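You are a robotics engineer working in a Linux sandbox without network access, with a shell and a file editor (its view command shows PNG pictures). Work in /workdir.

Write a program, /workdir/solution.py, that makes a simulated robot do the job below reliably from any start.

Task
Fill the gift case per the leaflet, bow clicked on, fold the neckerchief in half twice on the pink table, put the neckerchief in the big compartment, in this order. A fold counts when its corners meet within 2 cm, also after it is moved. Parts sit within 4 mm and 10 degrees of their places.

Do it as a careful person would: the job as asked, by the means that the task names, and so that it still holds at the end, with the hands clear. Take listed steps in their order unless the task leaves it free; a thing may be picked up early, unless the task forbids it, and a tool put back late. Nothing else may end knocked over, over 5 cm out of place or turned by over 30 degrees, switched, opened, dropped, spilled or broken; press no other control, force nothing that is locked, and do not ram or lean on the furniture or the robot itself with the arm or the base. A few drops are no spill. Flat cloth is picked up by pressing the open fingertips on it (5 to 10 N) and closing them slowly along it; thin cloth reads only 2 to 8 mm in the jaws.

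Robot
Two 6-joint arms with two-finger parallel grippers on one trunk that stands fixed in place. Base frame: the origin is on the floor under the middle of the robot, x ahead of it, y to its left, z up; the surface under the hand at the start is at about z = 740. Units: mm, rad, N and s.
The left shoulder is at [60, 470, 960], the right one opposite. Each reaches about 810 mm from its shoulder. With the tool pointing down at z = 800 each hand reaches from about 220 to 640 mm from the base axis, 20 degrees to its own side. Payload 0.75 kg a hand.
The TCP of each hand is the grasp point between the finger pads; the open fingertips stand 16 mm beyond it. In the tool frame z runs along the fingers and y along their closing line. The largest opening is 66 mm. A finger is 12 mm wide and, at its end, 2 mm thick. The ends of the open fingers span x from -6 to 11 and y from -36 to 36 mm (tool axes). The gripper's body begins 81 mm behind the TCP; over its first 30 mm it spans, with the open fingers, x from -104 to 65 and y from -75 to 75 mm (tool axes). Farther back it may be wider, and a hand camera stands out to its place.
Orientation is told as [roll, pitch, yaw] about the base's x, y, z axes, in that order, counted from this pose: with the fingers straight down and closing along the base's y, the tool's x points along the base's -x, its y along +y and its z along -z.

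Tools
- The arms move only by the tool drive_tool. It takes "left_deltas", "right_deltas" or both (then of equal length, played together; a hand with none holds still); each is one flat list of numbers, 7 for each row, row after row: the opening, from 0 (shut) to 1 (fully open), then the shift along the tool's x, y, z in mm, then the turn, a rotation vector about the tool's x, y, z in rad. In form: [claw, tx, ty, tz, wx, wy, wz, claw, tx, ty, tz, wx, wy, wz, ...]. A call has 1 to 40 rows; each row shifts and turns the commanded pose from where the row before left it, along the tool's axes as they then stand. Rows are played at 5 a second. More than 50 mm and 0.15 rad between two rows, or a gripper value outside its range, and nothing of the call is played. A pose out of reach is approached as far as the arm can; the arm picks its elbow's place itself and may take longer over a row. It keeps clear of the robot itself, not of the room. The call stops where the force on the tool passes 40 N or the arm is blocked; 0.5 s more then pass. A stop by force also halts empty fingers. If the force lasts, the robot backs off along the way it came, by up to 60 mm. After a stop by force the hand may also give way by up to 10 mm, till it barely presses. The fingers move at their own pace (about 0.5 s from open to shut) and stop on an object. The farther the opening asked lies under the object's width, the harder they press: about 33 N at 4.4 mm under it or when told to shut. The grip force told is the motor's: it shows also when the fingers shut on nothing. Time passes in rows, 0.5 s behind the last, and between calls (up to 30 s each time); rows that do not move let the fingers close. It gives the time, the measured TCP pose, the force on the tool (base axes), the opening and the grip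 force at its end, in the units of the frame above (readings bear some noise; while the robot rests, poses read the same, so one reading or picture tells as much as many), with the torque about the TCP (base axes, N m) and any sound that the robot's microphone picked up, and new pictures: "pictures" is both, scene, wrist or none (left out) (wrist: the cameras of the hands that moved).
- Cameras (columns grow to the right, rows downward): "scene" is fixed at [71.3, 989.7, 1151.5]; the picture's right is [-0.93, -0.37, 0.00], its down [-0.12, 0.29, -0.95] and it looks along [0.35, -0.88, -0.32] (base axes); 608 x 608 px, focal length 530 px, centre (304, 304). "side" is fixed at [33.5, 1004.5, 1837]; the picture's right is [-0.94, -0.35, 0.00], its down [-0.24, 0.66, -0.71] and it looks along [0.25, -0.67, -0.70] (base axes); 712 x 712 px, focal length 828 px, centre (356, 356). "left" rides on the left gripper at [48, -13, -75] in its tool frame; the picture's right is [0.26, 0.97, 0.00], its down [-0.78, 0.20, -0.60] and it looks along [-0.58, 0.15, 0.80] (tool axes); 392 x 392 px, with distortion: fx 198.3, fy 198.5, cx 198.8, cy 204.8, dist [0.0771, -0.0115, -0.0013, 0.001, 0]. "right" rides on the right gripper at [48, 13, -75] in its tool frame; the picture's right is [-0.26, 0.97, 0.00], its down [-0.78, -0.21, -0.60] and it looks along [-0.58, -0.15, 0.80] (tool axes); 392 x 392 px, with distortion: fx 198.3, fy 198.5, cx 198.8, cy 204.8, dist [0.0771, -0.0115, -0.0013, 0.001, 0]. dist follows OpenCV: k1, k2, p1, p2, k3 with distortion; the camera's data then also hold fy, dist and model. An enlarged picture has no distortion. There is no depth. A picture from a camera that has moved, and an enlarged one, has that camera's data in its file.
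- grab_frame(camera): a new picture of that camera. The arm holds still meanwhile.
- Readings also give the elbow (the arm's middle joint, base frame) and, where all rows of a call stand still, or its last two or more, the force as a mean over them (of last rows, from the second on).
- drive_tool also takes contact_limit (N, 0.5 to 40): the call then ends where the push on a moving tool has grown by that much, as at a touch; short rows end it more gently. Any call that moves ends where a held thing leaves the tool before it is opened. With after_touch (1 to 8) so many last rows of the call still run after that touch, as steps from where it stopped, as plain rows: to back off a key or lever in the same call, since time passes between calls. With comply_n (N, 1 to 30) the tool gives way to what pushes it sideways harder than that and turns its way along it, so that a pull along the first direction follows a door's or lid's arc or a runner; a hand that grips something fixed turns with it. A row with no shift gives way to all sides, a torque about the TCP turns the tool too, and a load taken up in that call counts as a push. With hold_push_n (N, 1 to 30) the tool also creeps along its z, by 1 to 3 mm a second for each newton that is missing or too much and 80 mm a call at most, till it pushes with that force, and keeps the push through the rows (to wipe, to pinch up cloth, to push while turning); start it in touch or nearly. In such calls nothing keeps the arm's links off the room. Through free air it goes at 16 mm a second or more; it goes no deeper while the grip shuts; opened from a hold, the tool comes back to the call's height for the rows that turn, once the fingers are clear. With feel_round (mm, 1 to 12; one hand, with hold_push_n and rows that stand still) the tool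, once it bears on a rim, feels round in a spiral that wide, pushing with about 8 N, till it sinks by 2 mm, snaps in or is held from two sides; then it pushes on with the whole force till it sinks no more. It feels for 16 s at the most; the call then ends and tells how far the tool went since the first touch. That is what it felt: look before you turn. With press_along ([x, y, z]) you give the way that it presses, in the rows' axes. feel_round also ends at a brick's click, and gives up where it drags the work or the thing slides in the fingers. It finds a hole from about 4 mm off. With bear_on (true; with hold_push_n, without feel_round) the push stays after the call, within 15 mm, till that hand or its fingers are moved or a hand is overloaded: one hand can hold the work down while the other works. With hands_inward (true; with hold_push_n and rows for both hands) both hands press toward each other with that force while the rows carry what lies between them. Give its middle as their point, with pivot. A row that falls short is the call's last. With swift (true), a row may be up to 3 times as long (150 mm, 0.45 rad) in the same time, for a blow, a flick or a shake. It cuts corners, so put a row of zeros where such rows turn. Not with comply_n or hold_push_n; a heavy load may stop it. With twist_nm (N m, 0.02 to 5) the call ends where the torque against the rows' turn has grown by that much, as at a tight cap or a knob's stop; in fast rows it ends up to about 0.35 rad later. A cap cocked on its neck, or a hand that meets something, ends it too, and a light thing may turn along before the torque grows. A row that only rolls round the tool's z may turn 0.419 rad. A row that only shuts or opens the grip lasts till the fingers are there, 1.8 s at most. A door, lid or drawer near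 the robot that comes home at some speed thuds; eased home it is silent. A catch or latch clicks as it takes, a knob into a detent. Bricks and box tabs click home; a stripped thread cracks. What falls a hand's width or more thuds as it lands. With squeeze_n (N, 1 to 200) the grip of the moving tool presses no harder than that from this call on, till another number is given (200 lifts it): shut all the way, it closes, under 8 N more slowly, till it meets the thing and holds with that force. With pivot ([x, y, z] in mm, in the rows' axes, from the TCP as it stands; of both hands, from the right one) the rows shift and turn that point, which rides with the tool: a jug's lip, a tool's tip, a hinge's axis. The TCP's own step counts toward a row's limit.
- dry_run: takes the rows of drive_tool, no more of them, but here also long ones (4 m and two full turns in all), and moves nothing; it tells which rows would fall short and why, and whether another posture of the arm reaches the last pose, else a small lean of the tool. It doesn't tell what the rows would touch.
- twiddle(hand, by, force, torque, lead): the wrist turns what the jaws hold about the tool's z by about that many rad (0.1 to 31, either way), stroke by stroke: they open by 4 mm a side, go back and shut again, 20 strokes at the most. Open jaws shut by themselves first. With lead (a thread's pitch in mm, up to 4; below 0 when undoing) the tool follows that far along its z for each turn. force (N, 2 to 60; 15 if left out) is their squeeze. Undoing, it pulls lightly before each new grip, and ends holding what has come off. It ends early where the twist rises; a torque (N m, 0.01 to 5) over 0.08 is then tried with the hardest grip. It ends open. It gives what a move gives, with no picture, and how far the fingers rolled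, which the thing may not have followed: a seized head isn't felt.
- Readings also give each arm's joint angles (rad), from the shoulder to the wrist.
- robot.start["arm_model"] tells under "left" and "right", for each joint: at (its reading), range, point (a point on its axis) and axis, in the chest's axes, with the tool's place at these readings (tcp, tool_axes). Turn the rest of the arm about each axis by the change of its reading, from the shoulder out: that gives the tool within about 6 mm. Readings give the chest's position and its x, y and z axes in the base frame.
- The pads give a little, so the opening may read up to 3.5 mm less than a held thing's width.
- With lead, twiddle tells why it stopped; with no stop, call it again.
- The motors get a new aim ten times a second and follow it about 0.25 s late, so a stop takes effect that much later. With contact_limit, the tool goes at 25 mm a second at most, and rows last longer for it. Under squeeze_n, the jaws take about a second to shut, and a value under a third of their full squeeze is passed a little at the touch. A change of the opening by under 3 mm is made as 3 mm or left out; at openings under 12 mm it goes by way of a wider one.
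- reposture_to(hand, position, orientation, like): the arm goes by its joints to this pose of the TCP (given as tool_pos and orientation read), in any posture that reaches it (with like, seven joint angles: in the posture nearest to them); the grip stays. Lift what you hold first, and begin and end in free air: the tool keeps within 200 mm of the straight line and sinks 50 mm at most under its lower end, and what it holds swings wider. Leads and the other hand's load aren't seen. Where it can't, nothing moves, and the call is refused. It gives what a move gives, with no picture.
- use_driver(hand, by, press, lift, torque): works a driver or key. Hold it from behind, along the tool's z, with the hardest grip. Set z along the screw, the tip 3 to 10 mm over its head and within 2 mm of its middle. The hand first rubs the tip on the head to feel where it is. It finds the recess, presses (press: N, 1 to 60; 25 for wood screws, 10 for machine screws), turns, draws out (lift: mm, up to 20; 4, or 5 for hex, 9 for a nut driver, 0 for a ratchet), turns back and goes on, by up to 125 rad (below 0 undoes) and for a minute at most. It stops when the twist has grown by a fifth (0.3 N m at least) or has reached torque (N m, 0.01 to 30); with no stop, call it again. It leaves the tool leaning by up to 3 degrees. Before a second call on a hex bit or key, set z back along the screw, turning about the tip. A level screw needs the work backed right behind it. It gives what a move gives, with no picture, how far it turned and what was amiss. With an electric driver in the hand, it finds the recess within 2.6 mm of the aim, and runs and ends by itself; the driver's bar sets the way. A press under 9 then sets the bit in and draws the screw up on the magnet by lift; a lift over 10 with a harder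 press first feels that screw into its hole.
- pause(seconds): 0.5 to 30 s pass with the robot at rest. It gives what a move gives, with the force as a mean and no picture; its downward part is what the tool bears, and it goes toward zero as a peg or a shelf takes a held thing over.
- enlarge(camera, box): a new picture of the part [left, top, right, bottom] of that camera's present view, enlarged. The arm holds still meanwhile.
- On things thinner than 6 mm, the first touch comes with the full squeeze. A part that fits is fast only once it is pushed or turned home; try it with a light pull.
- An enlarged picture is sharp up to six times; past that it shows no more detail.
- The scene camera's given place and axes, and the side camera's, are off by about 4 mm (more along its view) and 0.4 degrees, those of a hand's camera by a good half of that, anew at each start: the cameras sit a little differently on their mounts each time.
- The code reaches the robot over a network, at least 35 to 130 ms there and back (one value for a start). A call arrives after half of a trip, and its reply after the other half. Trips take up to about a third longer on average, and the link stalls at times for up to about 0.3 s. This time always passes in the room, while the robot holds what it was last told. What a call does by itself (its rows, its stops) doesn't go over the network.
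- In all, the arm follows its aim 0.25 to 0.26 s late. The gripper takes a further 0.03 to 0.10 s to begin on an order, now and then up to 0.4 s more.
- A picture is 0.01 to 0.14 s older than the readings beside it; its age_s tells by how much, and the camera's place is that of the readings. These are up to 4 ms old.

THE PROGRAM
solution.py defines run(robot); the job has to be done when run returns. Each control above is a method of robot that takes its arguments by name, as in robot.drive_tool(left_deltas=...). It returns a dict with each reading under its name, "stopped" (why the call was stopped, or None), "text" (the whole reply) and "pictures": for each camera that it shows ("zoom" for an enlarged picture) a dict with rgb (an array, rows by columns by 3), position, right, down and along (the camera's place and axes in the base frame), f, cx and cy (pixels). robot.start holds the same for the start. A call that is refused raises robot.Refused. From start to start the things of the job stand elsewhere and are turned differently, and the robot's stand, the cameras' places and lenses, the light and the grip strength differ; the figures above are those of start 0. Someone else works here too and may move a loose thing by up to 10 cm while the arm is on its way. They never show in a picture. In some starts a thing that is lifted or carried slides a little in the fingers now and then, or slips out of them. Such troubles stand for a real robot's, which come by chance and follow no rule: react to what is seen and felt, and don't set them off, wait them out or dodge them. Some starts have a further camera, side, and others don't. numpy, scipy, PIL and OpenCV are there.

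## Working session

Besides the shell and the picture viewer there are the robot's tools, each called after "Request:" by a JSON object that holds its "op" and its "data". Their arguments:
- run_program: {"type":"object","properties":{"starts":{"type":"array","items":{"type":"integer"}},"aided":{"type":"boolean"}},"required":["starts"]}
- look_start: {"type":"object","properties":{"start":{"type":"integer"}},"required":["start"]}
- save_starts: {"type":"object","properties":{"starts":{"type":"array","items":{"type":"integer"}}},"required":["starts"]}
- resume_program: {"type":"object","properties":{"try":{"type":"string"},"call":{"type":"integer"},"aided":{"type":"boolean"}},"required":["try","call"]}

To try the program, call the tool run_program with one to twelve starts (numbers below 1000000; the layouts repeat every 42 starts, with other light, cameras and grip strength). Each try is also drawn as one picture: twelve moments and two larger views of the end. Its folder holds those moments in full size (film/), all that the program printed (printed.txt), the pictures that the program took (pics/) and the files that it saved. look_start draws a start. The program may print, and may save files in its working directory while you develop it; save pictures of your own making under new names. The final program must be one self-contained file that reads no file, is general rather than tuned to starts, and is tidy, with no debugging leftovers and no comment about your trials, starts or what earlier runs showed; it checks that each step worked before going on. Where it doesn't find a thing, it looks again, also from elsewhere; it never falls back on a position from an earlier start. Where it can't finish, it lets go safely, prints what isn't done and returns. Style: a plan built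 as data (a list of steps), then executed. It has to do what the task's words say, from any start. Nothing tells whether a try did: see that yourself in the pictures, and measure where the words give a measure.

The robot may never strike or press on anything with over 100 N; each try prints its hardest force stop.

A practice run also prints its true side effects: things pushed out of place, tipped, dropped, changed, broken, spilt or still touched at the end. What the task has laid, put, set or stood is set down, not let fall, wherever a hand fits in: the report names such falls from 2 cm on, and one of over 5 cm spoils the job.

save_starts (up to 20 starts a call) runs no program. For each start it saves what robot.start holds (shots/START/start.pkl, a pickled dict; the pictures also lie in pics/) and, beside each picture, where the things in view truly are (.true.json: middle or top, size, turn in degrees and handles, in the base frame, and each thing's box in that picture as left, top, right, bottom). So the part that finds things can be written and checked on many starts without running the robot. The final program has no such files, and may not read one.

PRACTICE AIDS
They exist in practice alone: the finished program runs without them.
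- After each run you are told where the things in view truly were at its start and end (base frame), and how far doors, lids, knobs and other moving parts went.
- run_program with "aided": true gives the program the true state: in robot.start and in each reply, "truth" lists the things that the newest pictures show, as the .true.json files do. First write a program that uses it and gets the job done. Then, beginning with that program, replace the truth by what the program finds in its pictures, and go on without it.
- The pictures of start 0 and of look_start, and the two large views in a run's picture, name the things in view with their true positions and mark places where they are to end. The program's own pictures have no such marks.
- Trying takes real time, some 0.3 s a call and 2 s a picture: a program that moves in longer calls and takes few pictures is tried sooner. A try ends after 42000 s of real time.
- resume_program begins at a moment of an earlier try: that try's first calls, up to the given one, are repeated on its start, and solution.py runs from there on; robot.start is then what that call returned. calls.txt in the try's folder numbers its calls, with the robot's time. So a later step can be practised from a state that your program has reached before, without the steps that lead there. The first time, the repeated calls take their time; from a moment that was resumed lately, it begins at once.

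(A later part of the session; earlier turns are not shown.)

```bash
cd /workdir && wc -l src/*.py && cat src/sc_folding.py
```

```text
   220 src/dev.py
   114 src/s1_geometry.py
   152 src/s2_shapes.py
   125 src/s3_belief.py
   324 src/s4_vision.py
   135 src/s5_arm.py
   124 src/s6_world.py
    92 src/s7_routes.py
   145 src/s8_parts.py
   300 src/s9_assembly.py
   107 src/sa_sight.py
   187 src/sb_cloth.py
   219 src/sc_folding.py
    55 src/sz_plan.py
  2299 total


# ---------------------------------------------------------------------------------------------
# Folding the cloth and putting it away
# ---------------------------------------------------------------------------------------------

class Fold:
    """Both hands take the near edge, so far in from its ends, and lay it on the far edge.

    They land off that by (x, y), since the pleats between the fingers unroll when they are let go.
    """

    def __init__(self, layers, opening, insets, landing):
        self.layers, self.opening, self.insets, self.landing = layers, opening, insets, landing


def edge_hand(arm, lean):
    """In the cloth's frame: the hand that closes along x, with its camera on the left, leaning to its own side."""
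    return on_top(hand_at((0, 0, 0), -QUARTER, arm.sign * lean))


def first_in_reach(pinches, others=()):
    """The first of the pinches that is in reach and keeps clear of the hands at the others."""
    hands = [apply(other.above(0), ARM_POINTS[5]) for other in others]
    for pinch in pinches:
        if pinch.arm.reaches(pinch.above(30), 0.1) and all(
                ARM_SHAPES[5].distances(apply(inv(pinch.above(height)), points)).min() > 14
                for points in hands for height in (0, 25)):
            return pinch
    raise Trouble("the neckerchief is out of reach")


def edge_pinches(fold, corners):
    """The least leaning pinches at the two corners, the right one first."""
    pinches = {}
    for arm in sorted(corners, key=lambda arm: arm.sign):
        edge = corners[arm] @ frame((0, -arm.sign * fold.insets[arm.side], 0))
        options = (Pinch(arm, edge, edge_hand(arm, lean), fold.opening, fold.layers) for lean in LEANS)
        pinches[arm] = first_in_reach(options, pinches.values())
    return pinches


def near_corners(world, pose):
    return {arm: pose @ frame(world.cloth.shape.high * (-1, arm.sign, 0)) for arm in world.arms.values()}


def take_near_edge(world, fold):
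    """Pinches both ends of the near edge; a hand that misses measures its corner anew."""
    corners = near_corners(world, world.cloth.pose())
    empty = list(edge_pinches(fold, corners))
    for _ in range(4):
        pinches = edge_pinches(fold, corners)
        for arm in empty:
            arm.grip = fold.opening
            travel(world, arm, lean_into_reach(arm, frame((0, 30 * min(arm.sign, 0), 0)) @ pinches[arm].above(50)))
            corners[arm] = find_corner(world, arm, corners[arm], (-1, arm.sign))
            near(world, "CORNER " + arm.side, corners[arm])  # DEV
        pinches = edge_pinches(fold, corners)
        pick_up([pinches[arm] for arm in empty])
        held(world, "HELD", world.cloth.pose(), empty)  # DEV
        empty = [arm for arm in pinches if not holding(arm)]
        if not empty:
            return pinches
    raise Trouble("the fingers get no hold of the neckerchief")


class Hem:
    """The edge that both hands hold.  Its way is told from the place where it is to land."""

    def __init__(self, world, fold, pinches):
        right, left = (pinch.spot() for pinch in pinches.values())
        self.world, self.fold = world, fold
        self.place, self.half = between(left, right, 2)[0], norm((left - right)[:3, 3]) / 2
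        self.hands = {arm: pinch.hand for arm, pinch in pinches.items()}

    def pose(self, arm, x, y, z):
        """The hand at its end of the hem, turned a little if it has to keep clear of the case."""
        room = Room(self.world, arm, [self.world.cloth], parked=True)
        spot = self.place @ frame((x, y + arm.sign * (self.half + 1), z))
        poses = [spot @ yawed(turn) @ self.hands[arm] for turn in (0, 0.08, -0.08, 0.16, -0.16, 0.3, -0.3)]
        return max(poses, key=lambda pose: min(room.arm_gap(lean_into_reach(arm, pose)), 15))

    def go(self, x, y, z, step=10.0, learn=0.0):
        carry({arm: self.pose(arm, x, y, z) for arm in self.hands}, step, learn)
        if not all(map(holding, self.hands)):
            raise Trouble("the neckerchief has slipped out")

    def aim(self, behind):
        """Measures the far corners, which creep along while the cloth is lifted."""
        reach = self.half + self.fold.insets["right"]
        right, left = (find_corner(self.world, arm, self.place @ frame((0, arm.sign * reach, 0)), (1, arm.sign), behind)
                       for arm in self.hands)
        turn = np.clip(heading((inv(right) @ left)[:, 3]) - QUARTER, -0.2, 0.2)
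        self.place = right @ yawed(turn) @ frame((0, reach, 0))
        near(self.world, "SEEN left", left), near(self.world, "SEEN right", right)  # DEV


def lay_over(world, hem):
    """Lifts the hem high, so that the far edge creeps into reach, lays the lower half out again and the upper on it.

    A hem of two layers stays curled: its open end is tipped forward as it lands, and then smoothed out.
    """
    right, (x, y), curls = world.arms["right"], hem.fold.landing, hem.fold.layers > 1
    aside = np.clip(apply(inv(hem.place), world.case.pose()[:3, 3] + (20, -166, 0))[1] - hem.half, -40, 40)
    for height in (50, 120, 210):
        hem.go(0, aside * (height > 50), height)
    hem.place = hem.place @ frame((130, aside, 0))
    hem.aim(60)
    hem.go(-178, 0, 160)
    shot(world, "up")  # DEV
    hem.go(x - 101, 0, 135)
    hem.go(x - 51, y, 100, 8, 0.7)
    hem.aim(25)
    hem.hands[right] = on_top(frame(turn=(0, 0.7 * curls, 0)) @ hem.hands[right])
    hem.go(x - 16, y, 54, 8, 0.7)
    hem.go(x - 2, y, 24, 6, 0.7)
    checkpoint(world, "over%d" % hem.fold.layers, hem)  # DEV
    hem.go(x, y, 2.5 + 1.2 * hem.fold.layers)
    hem_result(world, "LAND", hem)  # DEV
    release(hem.hands, 7)
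    hem_result(world, "REL", hem)  # DEV
    if curls:
        smooth(world, right, hem.place @ frame((x - 24, y - hem.half, 0)))
        hem_result(world, "END", hem)  # DEV


def beside_case(world, x, y, gap):
    """A place on the table, moved sideways as far as the gap to the case's middle and the table's edge demand."""
    return x, np.clip(y, *(world.case.pose()[1, 3] - gap - (185, 0))), TABLE_Z


def room_behind(world, fold, pose):
    """How much nearer to the robot's stand the hands could come when they pinch the cloth at that pose."""
    hands = []
    for arm, pinch in edge_pinches(fold, near_corners(world, pose)).items():
        hand = pinch.stroke(pinch.opening)
        hands += [hand, link_frames(arm.side, arm.tool.readings_at(hand))[-1]]
    return min(STAND.distances(apply(hand, ARM_POINTS[5])).min() for hand in hands) - 12


def folding_place(world, fold):
    """Where the near left corner is to lie: turned to the left arm and well out, as far as the leaflet allows."""
    def room(corner):
        pose = corner @ frame(world.cloth.shape.high * (1, -1, 0))
        behind = room_behind(world, fold, pose)
        return behind > 5, min(room_round(world, frame((-20, 0, 0)) @ pose, 32) - 20, behind)

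    return max((frame(beside_case(world, 286 - 2.5 * k, -145, 211), (0, 0, max(0.22 - 0.02 * k, 0.03))) for k in range(16)),
               key=room)


def fold_cloth(world, fold):
    cloth, arm = world.cloth, world.arms["right"]
    if cloth.layers == fold.layers:
        note("PLACE", folding_place(world, fold)[:2, 3])  # DEV
        lay_ready(world, arm, folding_place(world, fold), (-1, 1), lambda: room_behind(world, fold, cloth.pose()) > 0)
        hem = Hem(world, fold, take_near_edge(world, fold))
        lay_over(world, hem)
        cloth.layers *= 2
        cloth.put(None, hem.place @ frame((-80, 0, 0), (0, 0, QUARTER * (fold.layers == 1))), np.zeros(6))
    look_at_cloth(world, arm)
    checkpoint(world, "fold%d" % fold.layers)  # DEV


def swing_round(world):
    """Draws the far end of the strip round, so that it can be turned without meeting the case."""
    slide(world, world.arms["right"], frame(beside_case(world, world.cloth.pose()[0, 3] + 35, -270, 336)), (120, -15, 0))


def compartment(world):
    """The frame at the middle of the big compartment's floor whose x points to the folding place."""
    return world.case.pose() @ frame((28, 0, FLOOR), (0, 0, -QUARTER))


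def distance(arm, pose):
    return norm((pose[:3, 3] - SHOULDERS[arm.side])[:2])


def stow_cloth(world):
    """Takes the packet by its last crease and draws it over the wall, so low that it stays flat."""
    cloth, middle, right = world.cloth, compartment(world), world.arms["right"]
    arm = right if distance(right, middle) < 692 else world.arms["left"]
    lay_ready(world, right, middle @ frame((157, 0, -FLOOR)), (-1, 0))
    result(world, "FLAT", cloth.pose())  # DEV
    checkpoint(world, "ready")  # DEV
    crease = cloth.pose() @ frame((-cloth.shape.high[0], 0, 0))
    pinch = first_in_reach(Pinch(arm, crease, on_top(hand_at((0, 0, 0), QUARTER, lean)), 38, 3, 0.7) for lean in LEANS)
    make_way(world, arm)
    arm.grip = pinch.opening
    travel(world, arm, lean_into_reach(arm, pinch.above(60)))
    pick_up([pinch])
    carry({arm: middle @ frame((135, 0, 56)) @ pinch.hand}, 8)
    if not holding(arm):
        raise Trouble("the fingers get no hold of it")
    for x, z in ((75, 52), (20, 39), (max(-42, distance(arm, middle) - 716), 10)):
        carry({arm: middle @ on_top(hand_at((x, 0, 0), QUARTER), z)}, 8)
        note("GAP", filled(world, arm))  # DEV
    release([arm], 16)
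    cloth.put(None, middle, np.zeros(6))
    result(world, "INCASE", middle)  # DEV


def centre_cloth(world):
    """Sees to it that the packet lies on the compartment's floor, clear of the walls."""
    middle = compartment(world)
    arm = min(world.arms.values(), key=lambda arm: distance(arm, middle))
    points = apply(inv(middle), silhouette(world, list(views_of_cloth(world, arm)), middle[2, 3])[0]) * (1, 1, 0)
    inside = points[abs(points).max(1) < 90]
    if len(inside) < 1500:
        raise Trouble("it does not lie in the compartment")
    miss = (points.min(0) + points.max(0)) / 2
    note("INSIDE", points.min(0), points.max(0), len(inside))  # DEV
    if norm(miss) > 24 or len(inside) < 3200:
        world.cloth.put(None, middle @ frame(miss), np.zeros(6))
        slide(world, arm, middle, inside.mean(0) - miss)
        result(world, "SLID", middle)  # DEV
        raise Trouble("it lay against a wall")
    smooth(world, arm, middle @ frame((points[:, 0].min() + 64, miss[1], 0), (0, 0, np.pi)))
    result(world, "FINAL", middle)  # DEV
```

```bash
cd /workdir && cat src/s5_arm.py && cat src/sz_plan.py && cat tools/b.sh tools/o.sh tools/w.sh tools/ed.py tools/off.py tmp/cloth.py
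```

```text
# ---------------------------------------------------------------------------------------------
# Moving an arm
# ---------------------------------------------------------------------------------------------

class Arm:
    """Drives one soft arm: each joint is aimed past its goal by its sag and its friction."""
    SAG = np.array([0, -0.0025, -0.0015, -0.024, -0.005, 0])
    PLAY = np.array([0.0018, 0.0023, 0.001, 0.0024, 0.003, 0.0025])
    PLAY_PER_LOAD = np.array([0, 0.0015, 0.0013, 0, 0.004, 0])
    GIVE = 0.0028  # rad for each N m

    def __init__(self, robot, belief, side):
        self.robot, self.side, self.sign, self.tool = robot, side, np.sign(SHOULDERS[side][1]), Tool(belief, side)
        self.hand = Node(belief, self.tool, np.eye(4), np.zeros(6), name=side + " hand")
        self.grip, self.bias, self.held, self.heard = FULL_OPENING, np.zeros(6), None, ""
        self.read(robot.start)
        self.command, self.in_step = self.tool.joints, False

    def read(self, reply):
        if self.hand.shape is None or abs(reply[self.side + "_opening"] - self.tool.opening) > 0.05:
            self.hand.shape = fingers(reply[self.side + "_opening"])
        self.tool.read(reply)
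        self.force = np.array(reply[self.side + "_ft_force"])
        self.heard += str(reply.get("heard", ""))

    def pose(self):
        return self.tool.pose()

    def shapes(self):
        frames = self.tool.frames()
        return [(shape, frames[link]) for link, shape in [*ARM_SHAPES.items(), (5, self.hand.shape)]]

    def tip(self):
        return apply(self.pose(), FINGERTIP)

    def reaches(self, pose, margin=0.03):
        joints = self.tool.readings_at(pose)
        return bool((joints > JOINT_MIN + margin).all() and (joints < JOINT_MAX - margin).all())

    def friction(self, joints):
        """The middle and half the width of the band of commands in which the joints stay there."""
        load = gravity_torques(link_frames(self.side, joints))
        return joints + self.bias + self.SAG * load, self.PLAY + self.PLAY_PER_LOAD * abs(load)

    def aims(self, path):
        """Commands that first take up the play and then lead the joints along the path."""
        middle, play = self.friction(self.tool.joints)
        lead, last, aims = np.clip((self.command - middle) / play, -1, 1), self.tool.joints, []
        for joints in path:
            lead = np.clip(lead + (joints - last) / 0.001, -1, 1)
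            if not aims:
                aims.append(middle + 0.8 * lead * play)
            middle, play = self.friction(joints)
            aims.append(middle + lead * play)
            last = joints
        return np.clip(aims, JOINT_MIN - 0.1 * (JOINT_MIN > 0), JOINT_MAX)

    def follow(self, path, grips=None, learn=0.0, **options):
        drive({self: path}, {self: grips}, learn, **options)

    def move(self, pose, step=8.0, learn=0.0, **options):
        """Goes in a straight line, by step mm a row."""
        self.follow([self.tool.readings_at(p) for p in line(self.pose(), pose, step)], learn=learn, **options)

    def settle(self, pose, tolerance=1.2, point=FINGERTIP, height=4.5):
        """Lines the point of the tool up over its goal.  It sinks with each try, to keep the play on one side."""
        for attempt in range(5):
            goal = within_reach(self, raised(pose, height * (1 - attempt / 4)))
            self.move(goal, learn=0.5 if attempt else 0.75)
            miss = apply(self.pose(), point) - apply(goal, point)
            if norm(miss * (1, 1, 0.5)) < tolerance * (1 + attempt / 5):
                break
        note("settle", attempt, miss, turn_of(self.pose() @ inv(goal)) * 1e3)  # DEV

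    def bent(self, joints, force):
        """The joint readings to aim at so that the hand, held at these, pushes with the force."""
        frames = link_frames(self.side, joints)
        axes, origins = joint_axes(frames)
        return joints + self.GIVE * np.cross(axes, frames[-1][:3, 3] - origins) @ force / 1000

    def push(self, force, path=None, grips=None):
        """Pushes on what the hand touches with the given force, and keeps that up along the poses of a path."""
        if path is None:
            self.follow([self.bent(self.tool.joints, share * force) for share in (0.4, 0.7, 1, 1)])
        else:
            self.follow([self.bent(self.tool.readings_at(pose), force) for pose in path], grips)

    def set_grip(self, opening, **options):
        self.grip = opening
        self.read(self.robot.drive_tool(**{self.side + "_deltas": [opening / FULL_OPENING] + [0] * 6}, **options))

    def resync(self):
        """Makes the robot's commanded pose equal to ours again; in free air only."""
        self.command, self.in_step = np.clip(self.friction(self.tool.joints)[0], JOINT_MIN, JOINT_MAX), True
        pose = link_frames(self.side, self.command)[-1]
        angles = Rotation.from_matrix((pose @ TOOL_DOWN)[:3, :3]).as_euler("xyz")
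        self.read(self.robot.reposture_to(hand=self.side, position=pose[:3, 3].tolist(), orientation=angles.tolist()))


def drive(paths, grips, learn=0.0, **options):
    """Plays equally long paths of joint readings on one or both arms, with an opening for each step if given.

    learn is how much of the final miss goes into the arms' bias.
    """
    rows = {arm: [] for arm in paths}
    for k, aims in enumerate(zip(*[arm.aims(path) for arm, path in paths.items()])):
        legs = [[link_frames(arm.side, joints)[-1] for joints in (arm.command, aim)] for arm, aim in zip(paths, aims)]
        count = max(len(line(*leg, 48, 0.145)) for leg in legs)
        for arm, aim, (start, end) in zip(paths, aims, legs):
            arm.command = aim
            if k and grips.get(arm) is not None:
                arm.grip = grips[arm][k - 1]
            shift, turn = (inv(start) @ end)[:3, 3] / count, turn_of(inv(start) @ end) / count
            rows[arm] += [[arm.grip / FULL_OPENING, *apply(frame(turn=-turn * i), shift), *turn] for i in range(count)]
    play(rows, **options)
    for arm, path in paths.items():
        arm.bias = np.clip(arm.bias + learn * (path[-1] - arm.tool.joints), -0.025, 0.025)


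def play(rows, **options):
    """Sends equally many rows of drive_tool to one or both arms."""
    robot, count = next((arm.robot, len(own)) for arm, own in rows.items())
    for first in range(0, count, 40):
        deltas = {arm.side + "_deltas": np.ravel(own[first:first + 40]).tolist() for arm, own in rows.items()}
        reply = robot.drive_tool(**deltas, **options)
        for arm in rows:
            arm.grip = deltas[arm.side + "_deltas"][-7] * FULL_OPENING
            arm.read(reply)
        record(reply)  # DEV
        if reply["stopped"] or "now the measured one" in reply["text"] or "out of reach" in reply["text"]:
            for arm in rows:
                arm.command, arm.in_step = arm.tool.joints, False
            raise (Slipped if "left the tool" in reply["text"] else Trouble)("the arm was stopped")


# ---------------------------------------------------------------------------------------------
# The plan
# ---------------------------------------------------------------------------------------------

CELL_X = -108.25
INTO_SLOTS = [(0, 0, 34), (0, 0, 21)]
ALONG_DIVIDER = [(-3, 0, 41), (-3, 0, 35), (1.4, 0, 33.5), (1.4, 0, 26), (0, 0, 21)]
INTO_CELL = [(0, 0, 42), (0, 0, 10)]
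PLAN = [
    ("look round", survey, ()),
    ("draw the case near", draw_case_near, ()),
    ("long divider", fit_part, (LONG, Place((-79, 0, FLOOR + 19), QUARTER, INTO_SLOTS, (1.5, 2.5)))),
    *[("short divider", fit_part, (SHORT, Place((CELL_X, y, FLOOR + 19), 0, ALONG_DIVIDER, (0, 1.3))))
      for y in (-50, 0, 50)],
    ("incense box", fit_part, (INCENSE, Place((CELL_X, -75.5, FLOOR + 39), 0, INTO_CELL))),
    ("soap box", fit_part, (SOAP, Place((CELL_X, 75.5, FLOOR + 39), 0, INTO_CELL))),
    ("amber oil bottle", fit_part, (AMBER, Place((CELL_X, -25, FLOOR + 45), 0, INTO_CELL))),
    ("rose water bottle", fit_part, (ROSE, Place((CELL_X, 25, FLOOR + 45), 0, INTO_CELL))),
    ("greeting card", fit_part,
     (GREETING, Place((PIN_X, CLIP_Y, RIM + 23), QUARTER, [(0, 0, 16), (0, 0, 5)], (1.5, 0)))),
    ("bow", fit_part, (RIBBON, Place((PIN_X, 0, RIM + 12), 0, [(0, 0, 11), (0, 0, 2)], (1.5, 1.5), clicks=True))),
    ("first fold", fold_cloth, (Fold(1, 34, {"left": 21, "right": 17}, (-9, -4)),)),
    ("swing the neckerchief round", swing_round, ()),
    ("second fold", fold_cloth, (Fold(2, 38, {"left": 21, "right": 24}, (-28, -10)),)),
    ("neckerchief into the big compartment", stow_cloth, ()),
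    ("neckerchief clear of the walls", centre_cloth, ()),
]
TRIES = 6


def carry_out(world, name, action, arguments):
    """Repeats a step till its own checks pass; tells whether they did."""
    for _ in range(TRIES):
        try:
            let_go(world)
            action(world, *arguments)
            return True
        except (Trouble, world.robot.Refused) as trouble:
            print(f"{name}: {trouble}")
            note("TROUBLE", trouble)  # DEV
    return False


def clear_hands(world):
    for arm in world.arms.values():
        park(world, arm)


def run(robot):
    world = World(robot)
    undone = list(itertools.dropwhile(lambda step: carry_out(world, *step), PLAN))
    carry_out(world, "take the hands clear", clear_hands, ())
    print("Not done: " + ", ".join(name for name, _, _ in undone) if undone else "All done.")
# build dev solution with a main from stdin
rm -rf tmp/var; mkdir tmp/var; cat src/s*.py src/dev.py > solution.py; cat >> solution.py; echo 'run = devrun(main)' >> solution.py; python3 -c "exec(open('solution.py').read())"
n=$(ls runs | tail -1 | cut -d_ -f1); for d in runs/${n}_*; do echo == $d; grep -E "$1" $d/out.txt | cut -c1-${2:-400}; grep -A30 Traceback $d/out.txt | grep -v "^ *[~^]" | tail -5 | head -3; done
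n=$(ls runs | tail -1 | cut -d_ -f1); for d in runs/${n}_*; do echo -n "${d#runs/}: "; grep OUTLINE $d/out.txt | sed -E 's/.*OUTLINE \[[^]]*\] [-0-9.]+ \[ *([0-9]+)[.0-9]* +([0-9]+)[.0-9]* *\].*/\1x\2/' | uniq | tr '\n' ' '; echo; done
def ed(f,*pairs):
    import glob
    f=glob.glob(f'src/{f}*')[0];s=open(f).read()
    for a,b in zip(pairs[::2],pairs[1::2]):
        if isinstance(a,tuple):
            assert s.count(a[0])==1,(s.count(a[0]),a[0]);i=s.index(a[0]);j=s.index(a[1],i+1) if a[1] else len(s);s=s[:i]+b+s[j:]
        else:
            assert s.count(a)==1,(s.count(a),a);s=s.replace(a,b)
    open(f,'w').write(s)
# offline: exec(open('tools/off.py').read()); world, extra = load('runs/.../cp_x.pkl')
import glob, sys, types, pickle
src = ''.join(open(f).read() for f in sorted(glob.glob('src/s*.py')) + ['src/dev.py'])
exec(src)
def load(f):
    known = constants()
    class U(pickle.Unpickler):
        def persistent_load(self, k): return known.get(k)
        def find_class(self, m, n): return globals()[n] if m.startswith('<') else super().find_class(m, n)
    return U(open(f, 'rb')).load()[:2]
def main(robot):
    DEV.update(draw=False, checkpoints=True)
    globals()['TRIES'] = 2
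    all_steps(robot, 12)
```

```bash
cd /workdir && cat src/sb_cloth.py src/sa_sight.py
```

```text
# ---------------------------------------------------------------------------------------------
# Sliding, pinching and carrying the cloth
# ---------------------------------------------------------------------------------------------

LEANS = np.arange(0, 0.9, 0.01)


def on_top(pose, height=0.0):
    """The tool pose with its lowest fingertip at that height."""
    return raised(pose, height - apply(pose, FINGER_POINTS)[:, 2].min())


def press_on(arm, pose, force, thickness, level=TABLE_Z):
    """Sets the fingertips on cloth of that thickness; the touch tells how high the hand truly is."""
    arm.settle(raised(pose, 6), 1.5)
    arm.move(raised(pose, thickness - 1.2), step=3)
    arm.push(-force * UP)
    arm.tool.feel_height(arm.tip(), (on_top(arm.pose(), level + thickness) - arm.pose())[2, 3])
    note("touch", arm.side, (arm.pose() - pose)[:3, 3], turn_of(inv(pose) @ arm.pose()) * 1e3, arm.force)  # DEV


def room_round(world, pose, enough):
    """How far the cloth at that pose would be from the other things."""
    edges = apply(raised(pose, 2), surface_points(world.cloth.shape, 10))
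    return min([enough] + [shape.distances(apply(inv(place), edges)).min() for shape, place in world.scene(world.cloth)[2:]])


def sliding_way(world, goal):
    """The cloth's poses on its way to the goal; it first backs off from what it would be pushed against."""
    start = world.cloth.pose()
    turns = [frame((-back, 0, 0)) @ start for back in (0, 20, 40, 60)]
    turn = max(turns, key=lambda turn: min(room_round(world, pose, 4) for pose in between(goal, turn, 8)))
    return [start] + line(start, turn, 6) + line(turn, goal, 6, 0.04)


def slide(world, arm, goal, spot=(0, 0, 0)):
    """Moves the cloth over what it lies on, with the open fingertips pressed on a spot of it."""
    way, room = sliding_way(world, goal), Room(world, arm, [world.cloth], parked=True)

    def cost(hand):
        poses = [pose @ hand for pose in way[::6] + [goal]]
        effort = sum(strain(arm, pose, 30) for pose in poses)
        return effort if effort < np.inf and min(map(room.arm_gap, poses)) > 10 else np.inf

    hand = min((on_top(hand_at(spot, yaw, lean)) for yaw in spins(8) for lean in (0, 0.3, -0.3, 0.6, -0.6)), key=cost)
    if cost(hand) == np.inf:
        raise Trouble("the neckerchief is out of reach")
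    make_way(world, arm)
    arm.grip = FULL_OPENING
    travel(world, arm, within_reach(arm, raised(way[0] @ hand, 50)))
    press_on(arm, way[0] @ hand, 2, 0.7, goal[2, 3])
    arm.push(-2 * UP, [pose @ hand for pose in way[1:]])
    arm.move(within_reach(arm, raised(arm.pose(), 60)), step=12)
    world.cloth.put(None, goal, on_table(6, 0.08))


def smooth(world, arm, spot):
    """One fingertip holds the cloth down at the spot, while the other strokes it out along the spot's x."""
    hand, openings = on_top(hand_at((0, 0, 0), -QUARTER)), np.linspace(7, 64, 15)
    path = [spot @ frame((opening / 2, 0, 0)) @ hand for opening in openings]
    make_way(world, arm)
    arm.grip = openings[0]
    travel(world, arm, raised(path[0], 40))
    press_on(arm, path[0], 3, 2, spot[2, 3])
    arm.push(-3 * UP, path, openings)
    arm.move(raised(arm.pose(), 60))


def lay_ready(world, arm, goal, point, will_do=lambda: True):
    """Slides the cloth till a point of it, given in half lengths and widths, lies at the goal."""
    cloth = world.cloth
    for _ in range(5):
        look_at_cloth(world, arm)
        offset = frame(cloth.shape.high * (*point, 0))
        miss = inv(goal) @ cloth.pose() @ offset
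        note("STAGE", miss[:2, 3], np.degrees(turn_of(miss)[2]))  # DEV
        if norm(miss[:2, 3]) < 10 and abs(turn_of(miss)[2]) < 0.08 and will_do():
            return
        slide(world, arm, goal @ inv(offset) @ yawed(-0.12 * turn_of(miss)[2]))  # it turns less than the hand
    raise Trouble("the neckerchief does not come to lie right")


def lean_into_reach(arm, pose):
    """The pose, leaned about its fingertips away from the shoulder as little as it takes."""
    tip = apply(pose, FINGERTIP)
    axis = unit(np.cross(tip - SHOULDERS[arm.side], UP))
    for lean in LEANS:
        leaned = frame(tip, axis * lean) @ frame(-tip) @ pose
        if arm.reaches(leaned, 0.07):
            return leaned
    raise Trouble("out of reach")


def carry(goals, step=10.0, learn=0.0):
    """Takes the hands to their goals together, the fingertips in straight lines."""
    for _ in range(3):
        count, paths = max(len(line(arm.pose(), goal, step)) for arm, goal in goals.items()), {}
        for arm, goal in goals.items():
            tips = between(arm.pose() @ frame(FINGERTIP), goal @ frame(FINGERTIP), count)
            paths[arm] = [arm.tool.readings_at(lean_into_reach(arm, tip @ frame(-FINGERTIP))) for tip in tips]
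        try:
            return drive(paths, {}, learn)
        except Slipped:
            note("CARRY STOP", [arm.tool.opening for arm in goals])  # DEV
            continue
    raise Trouble("the cloth keeps slipping")


class Pinch:
    """A hold on an edge of the cloth, at a frame whose x points inwards.  The hand is given in that frame."""
    OUTSIDE, FORCE = 7, 12

    def __init__(self, arm, edge, hand, opening, layers, creep=0.5):
        self.arm, self.edge, self.hand, self.opening, self.layers, self.creep = arm, edge, hand, opening, layers, creep

    def spot(self, opening=0.0):
        """Where the middle between the fingers is while they close."""
        return self.edge @ frame((self.opening / 2 - self.OUTSIDE + self.creep * (self.opening - opening) / 2, 0, 0))

    def stroke(self, opening):
        """The hand tilts as it closes, so that the outer finger stays on the table and sweeps up all layers."""
        opening = max(opening, 8)
        tilt = min((1 + 0.5 * self.layers - 0.7 * opening / self.opening) / opening, 0.17)
        return on_top(self.spot(opening) @ frame(turn=(0, -tilt, 0)) @ self.hand, TABLE_Z + 0.2)

    def above(self, height):
        return raised(self.spot(self.opening) @ self.hand, height)


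def holding(arm):
    return arm.tool.opening > 0.5 and not arm.grip


def gather(pinches):
    """Closes the fingers slowly along the table."""
    for _ in range(4):
        count, paths, grips = int(max(pinch.arm.tool.opening for pinch in pinches) / 3) + 1, {}, {}
        for pinch in pinches:
            arm = pinch.arm
            openings = np.r_[np.linspace(arm.tool.opening, 0, count + 1)[1:], 0]
            grips[arm] = openings * (openings > 9)
            paths[arm] = [arm.bent(arm.tool.readings_at(pinch.stroke(gap)), -pinch.FORCE * UP) for gap in openings]
        try:
            return drive(paths, grips, squeeze_n=200)
        except Trouble:
            for arm in paths:
                arm.grip = arm.tool.opening * (arm.tool.opening > 9)


def pick_up(pinches):
    """Pinches the cloth and lifts it a little."""
    for pinch in pinches:
        pinch.arm.grip = pinch.opening
        pinch.arm.move(pinch.above(28), step=15)
        press_on(pinch.arm, pinch.stroke(pinch.opening), pinch.FORCE, 0.2)
    gather(pinches)
    carry({pinch.arm: raised(pinch.spot() @ pinch.hand, 16) for pinch in pinches}, 5)
    for pinch in pinches:
        if not pinch.arm.in_step:
            pinch.arm.resync()
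    note("TEST", [pinch.arm.side[0] for pinch in pinches], [pinch.arm.tool.opening for pinch in pinches])  # DEV


def release(arms, opening):
    """Lets the pleats go without spreading them, and draws the fingers off along their length."""
    for arm in arms:
        arm.grip = opening
    play({arm: [[opening / FULL_OPENING] + [0] * 6] * 2 for arm in arms})
    for length, step in ((25, 3), (85, 15)):
        carry({arm: arm.pose() @ frame((0, 0, -length)) for arm in arms}, step)


def put_cloth_down(world):
    """Lowers the hands that are shut on the cloth as far as there is room, and lets it go."""
    rooms = {arm: Room(world, arm, [world.cloth], parked=True) for arm in world.arms.values()
             if not arm.grip and not arm.held}

    def has_room(arm, drop):
        pose = lean_into_reach(arm, raised(arm.pose(), -drop))
        return min(rooms[arm].gap(apply(pose, FINGER_POINTS)), rooms[arm].arm_gap(pose)) > 5

    if any(holding(arm) and arm.tool.opening < 8 for arm in rooms):
        drop = next(drop for drop in itertools.count(0, 5) if not all(has_room(arm, drop + 5) for arm in rooms))
        carry({arm: raised(arm.pose(), -drop) for arm in rooms})
        release(rooms, 16)


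# ---------------------------------------------------------------------------------------------
# Seeing the cloth.  In its frame the next crease runs along y and an open edge lies at -y.
# ---------------------------------------------------------------------------------------------

def closed(mask, size=11):
    disc = cv2.getStructuringElement(cv2.MORPH_ELLIPSE, (size, size))
    return cv2.morphologyEx(np.uint8(mask), cv2.MORPH_CLOSE, disc) > 0


def silhouette(world, views, level):
    """The points at that level which all views take for cloth, and those of them on its rim."""
    steps, centre = np.arange(-320, 321, 2.0), world.cloth.pose()[:3, 3]
    grid = np.stack(np.meshgrid(centre[0] + steps, centre[1] + steps, [level + 2]), -1)[:, :, 0]
    seen = free = np.zeros(grid.shape[:2], bool)
    for view in views:
        at = np.float32(view.project(grid))
        depth = np.minimum(cast(view, view.arms + world.scene(world.cloth)[1:], view.grid(130))[0], 1e4)
        depth = sample(cv2.erode(np.float32(depth.reshape(130, 130)), np.ones((3, 3))), at / view.size * 130 - 0.5)
        hidden = ~view.shows(at, 2) | (depth < 0.95 * norm(grid - view.pose[:3, 3], axis=2))
        red, blue, _ = np.moveaxis(sample(view.tints, at), -1, 0)
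        purple = (blue > 0.17) & (abs(red - 0.4) < 0.24) & ~hidden
        seen, free = seen | closed(purple), free | ~closed(purple | hidden)
    _, labels, stats, _ = cv2.connectedComponentsWithStats(cv2.morphologyEx(np.uint8(seen & ~free), cv2.MORPH_OPEN, None))
    mask = closed((labels > 0) & (stats[labels, cv2.CC_STAT_AREA] > 250), 61)
    draw_silhouette(views, grid, mask, free)  # DEV
    return grid[mask], grid[mask & (cv2.dilate(np.uint8(free), None) > 0)]


def edge_of(rim, axis, sign, span):
    """The line through the rim's points on one side, within a span along it: (slope, offset)."""
    rim = rim[(rim[:, 1 - axis] > span[0]) & (rim[:, 1 - axis] < span[1]) & (sign * rim[:, axis] > 0)]
    if len(rim) < 6:
        raise Trouble("an edge of the neckerchief is hidden")
    along, out = rim[:, 1 - axis], rim[:, axis]
    edge = 0, np.median(out)
    for scale in (12, 6, 4, 4):
        edge = np.polyfit(along, out, 1, w=1 / (1 + ((out - np.polyval(edge, along)) / scale) ** 2))
    return edge


def outline_cloth(world, views):
    """Fits a rectangle to the folded cloth, by its open edge and the corners at that."""
    cloth, (area, rim) = world.cloth, silhouette(world, views, TABLE_Z)
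    if len(area) < 1500:
        raise Trouble("the neckerchief is not to be seen")
    centre, size, angle = cv2.minAreaRect(np.float32(area[:, :2]))
    poses = [frame((*centre, TABLE_Z), (0, 0, np.radians(angle) + k * QUARTER)) for k in range(4)
             if size[k % 2] > 0.65 * size[1 - k % 2]]
    pose = max(poses, key=lambda option: option[:3, 0] @ cloth.pose()[:3, 0])
    x, y, _ = apply(inv(pose), area).max(0)
    pose = pose @ yawed(np.clip(edge_of(apply(inv(pose), rim), 1, -1, (22 - x, x - 22))[0], -0.2, 0.2))
    own = apply(inv(pose), rim)
    span, spot = ((14 - y, 0.3 * y), 25 - y) if cloth.layers == 2 else ((-30, 45), 0)
    xs = [np.polyval(edge_of(own, 0, sign, span), spot) for sign in (-1, 1)]
    ys = [edge_of(own, 1, sign, (-45, 45))[1] for sign in (-1, 1)]
    cloth.put(None, pose @ frame((np.mean(xs), np.mean(ys), 0)), np.zeros(6))
    cloth.shape = sheet(np.ptp(xs), np.ptp(ys))
    note("OUTLINE", cloth.pose()[:2, 3], np.degrees(heading(cloth.pose()[:, 0])), 2 * cloth.shape.high[:2], np.array(size))  # DEV
    shares = np.ptp([xs, ys], axis=1) / (680 / cloth.layers, 170)
    if shares.min() < 0.65 or shares.max() > 1.15:
        raise Trouble("the neckerchief does not lie folded in half")


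def find_spread_cloth(world, arm):
    """Measures the cloth while it still lies spread out; its x is taken to point away from the robot."""
    cloth, arm.grip = world.cloth, FULL_OPENING
    make_way(world, arm)
    if cloth in world.things:
        travel(world, arm, within_reach(arm, hand_at(cloth.pose()[:3, 3] + (-40, 0, 190), 0)))
    if cloth not in world.things or not world.track(cloth, world.pictures(arm, around(cloth, 30)), on_table(2, 0.01)):
        views = look_round(world, arm) + [world.picture(name) for name in world.fixed_cameras]
        candidates = TableMap(views, world.scene(cloth)[2:]).find(CLOTH, ["purple"], [(np.eye(4), spins(15, QUARTER))])
        if not world.identify(cloth, views, candidates, on_table(8, 0.08)):
            raise Trouble("the neckerchief is not to be seen")
    cloth.put(None, max((cloth.pose() @ yawed(angle) for angle in spins(4)), key=lambda pose: pose[0, 0]), on_table(2, 0.01))


def views_of_cloth(world, arm):
    """Pictures of the folded cloth from above both of its sides."""
    make_way(world, arm)
    arm.grip = FULL_OPENING
    lookouts = [[world.cloth.pose() @ hand_at((0, way * y, 200), way * QUARTER, -0.25) for y in (-40, 80)]
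                for way in (1, -1)]
    for pose in min(lookouts, key=lambda poses: sum(strain(arm, pose, 0) for pose in poses)):
        travel(world, arm, within_reach(arm, pose))
        yield world.picture(arm.side)


def look_at_cloth(world, arm):
    if world.cloth.layers == 1:
        find_spread_cloth(world, arm)
    else:
        outline_cloth(world, list(views_of_cloth(world, arm)))


def find_corner(world, arm, guess, way, behind=45):
    """The frame guess, shifted to the cloth's corner that points the given way (signs of x and y)."""
    own = apply(inv(guess), silhouette(world, [world.picture(arm.side)], TABLE_Z - 1)[0])[:, :2] * way
    own = own[((own > (-behind, -120)) & (own < 60)).all(1)]
    if len(own) < 40:
        raise Trouble("a corner of the neckerchief is not to be seen")
    own = own[norm(own - own[own.sum(1).argmax()], axis=1) < 28]
    return guess @ frame((*(np.percentile(own, 98, axis=0) + 1) * way, 0))
```

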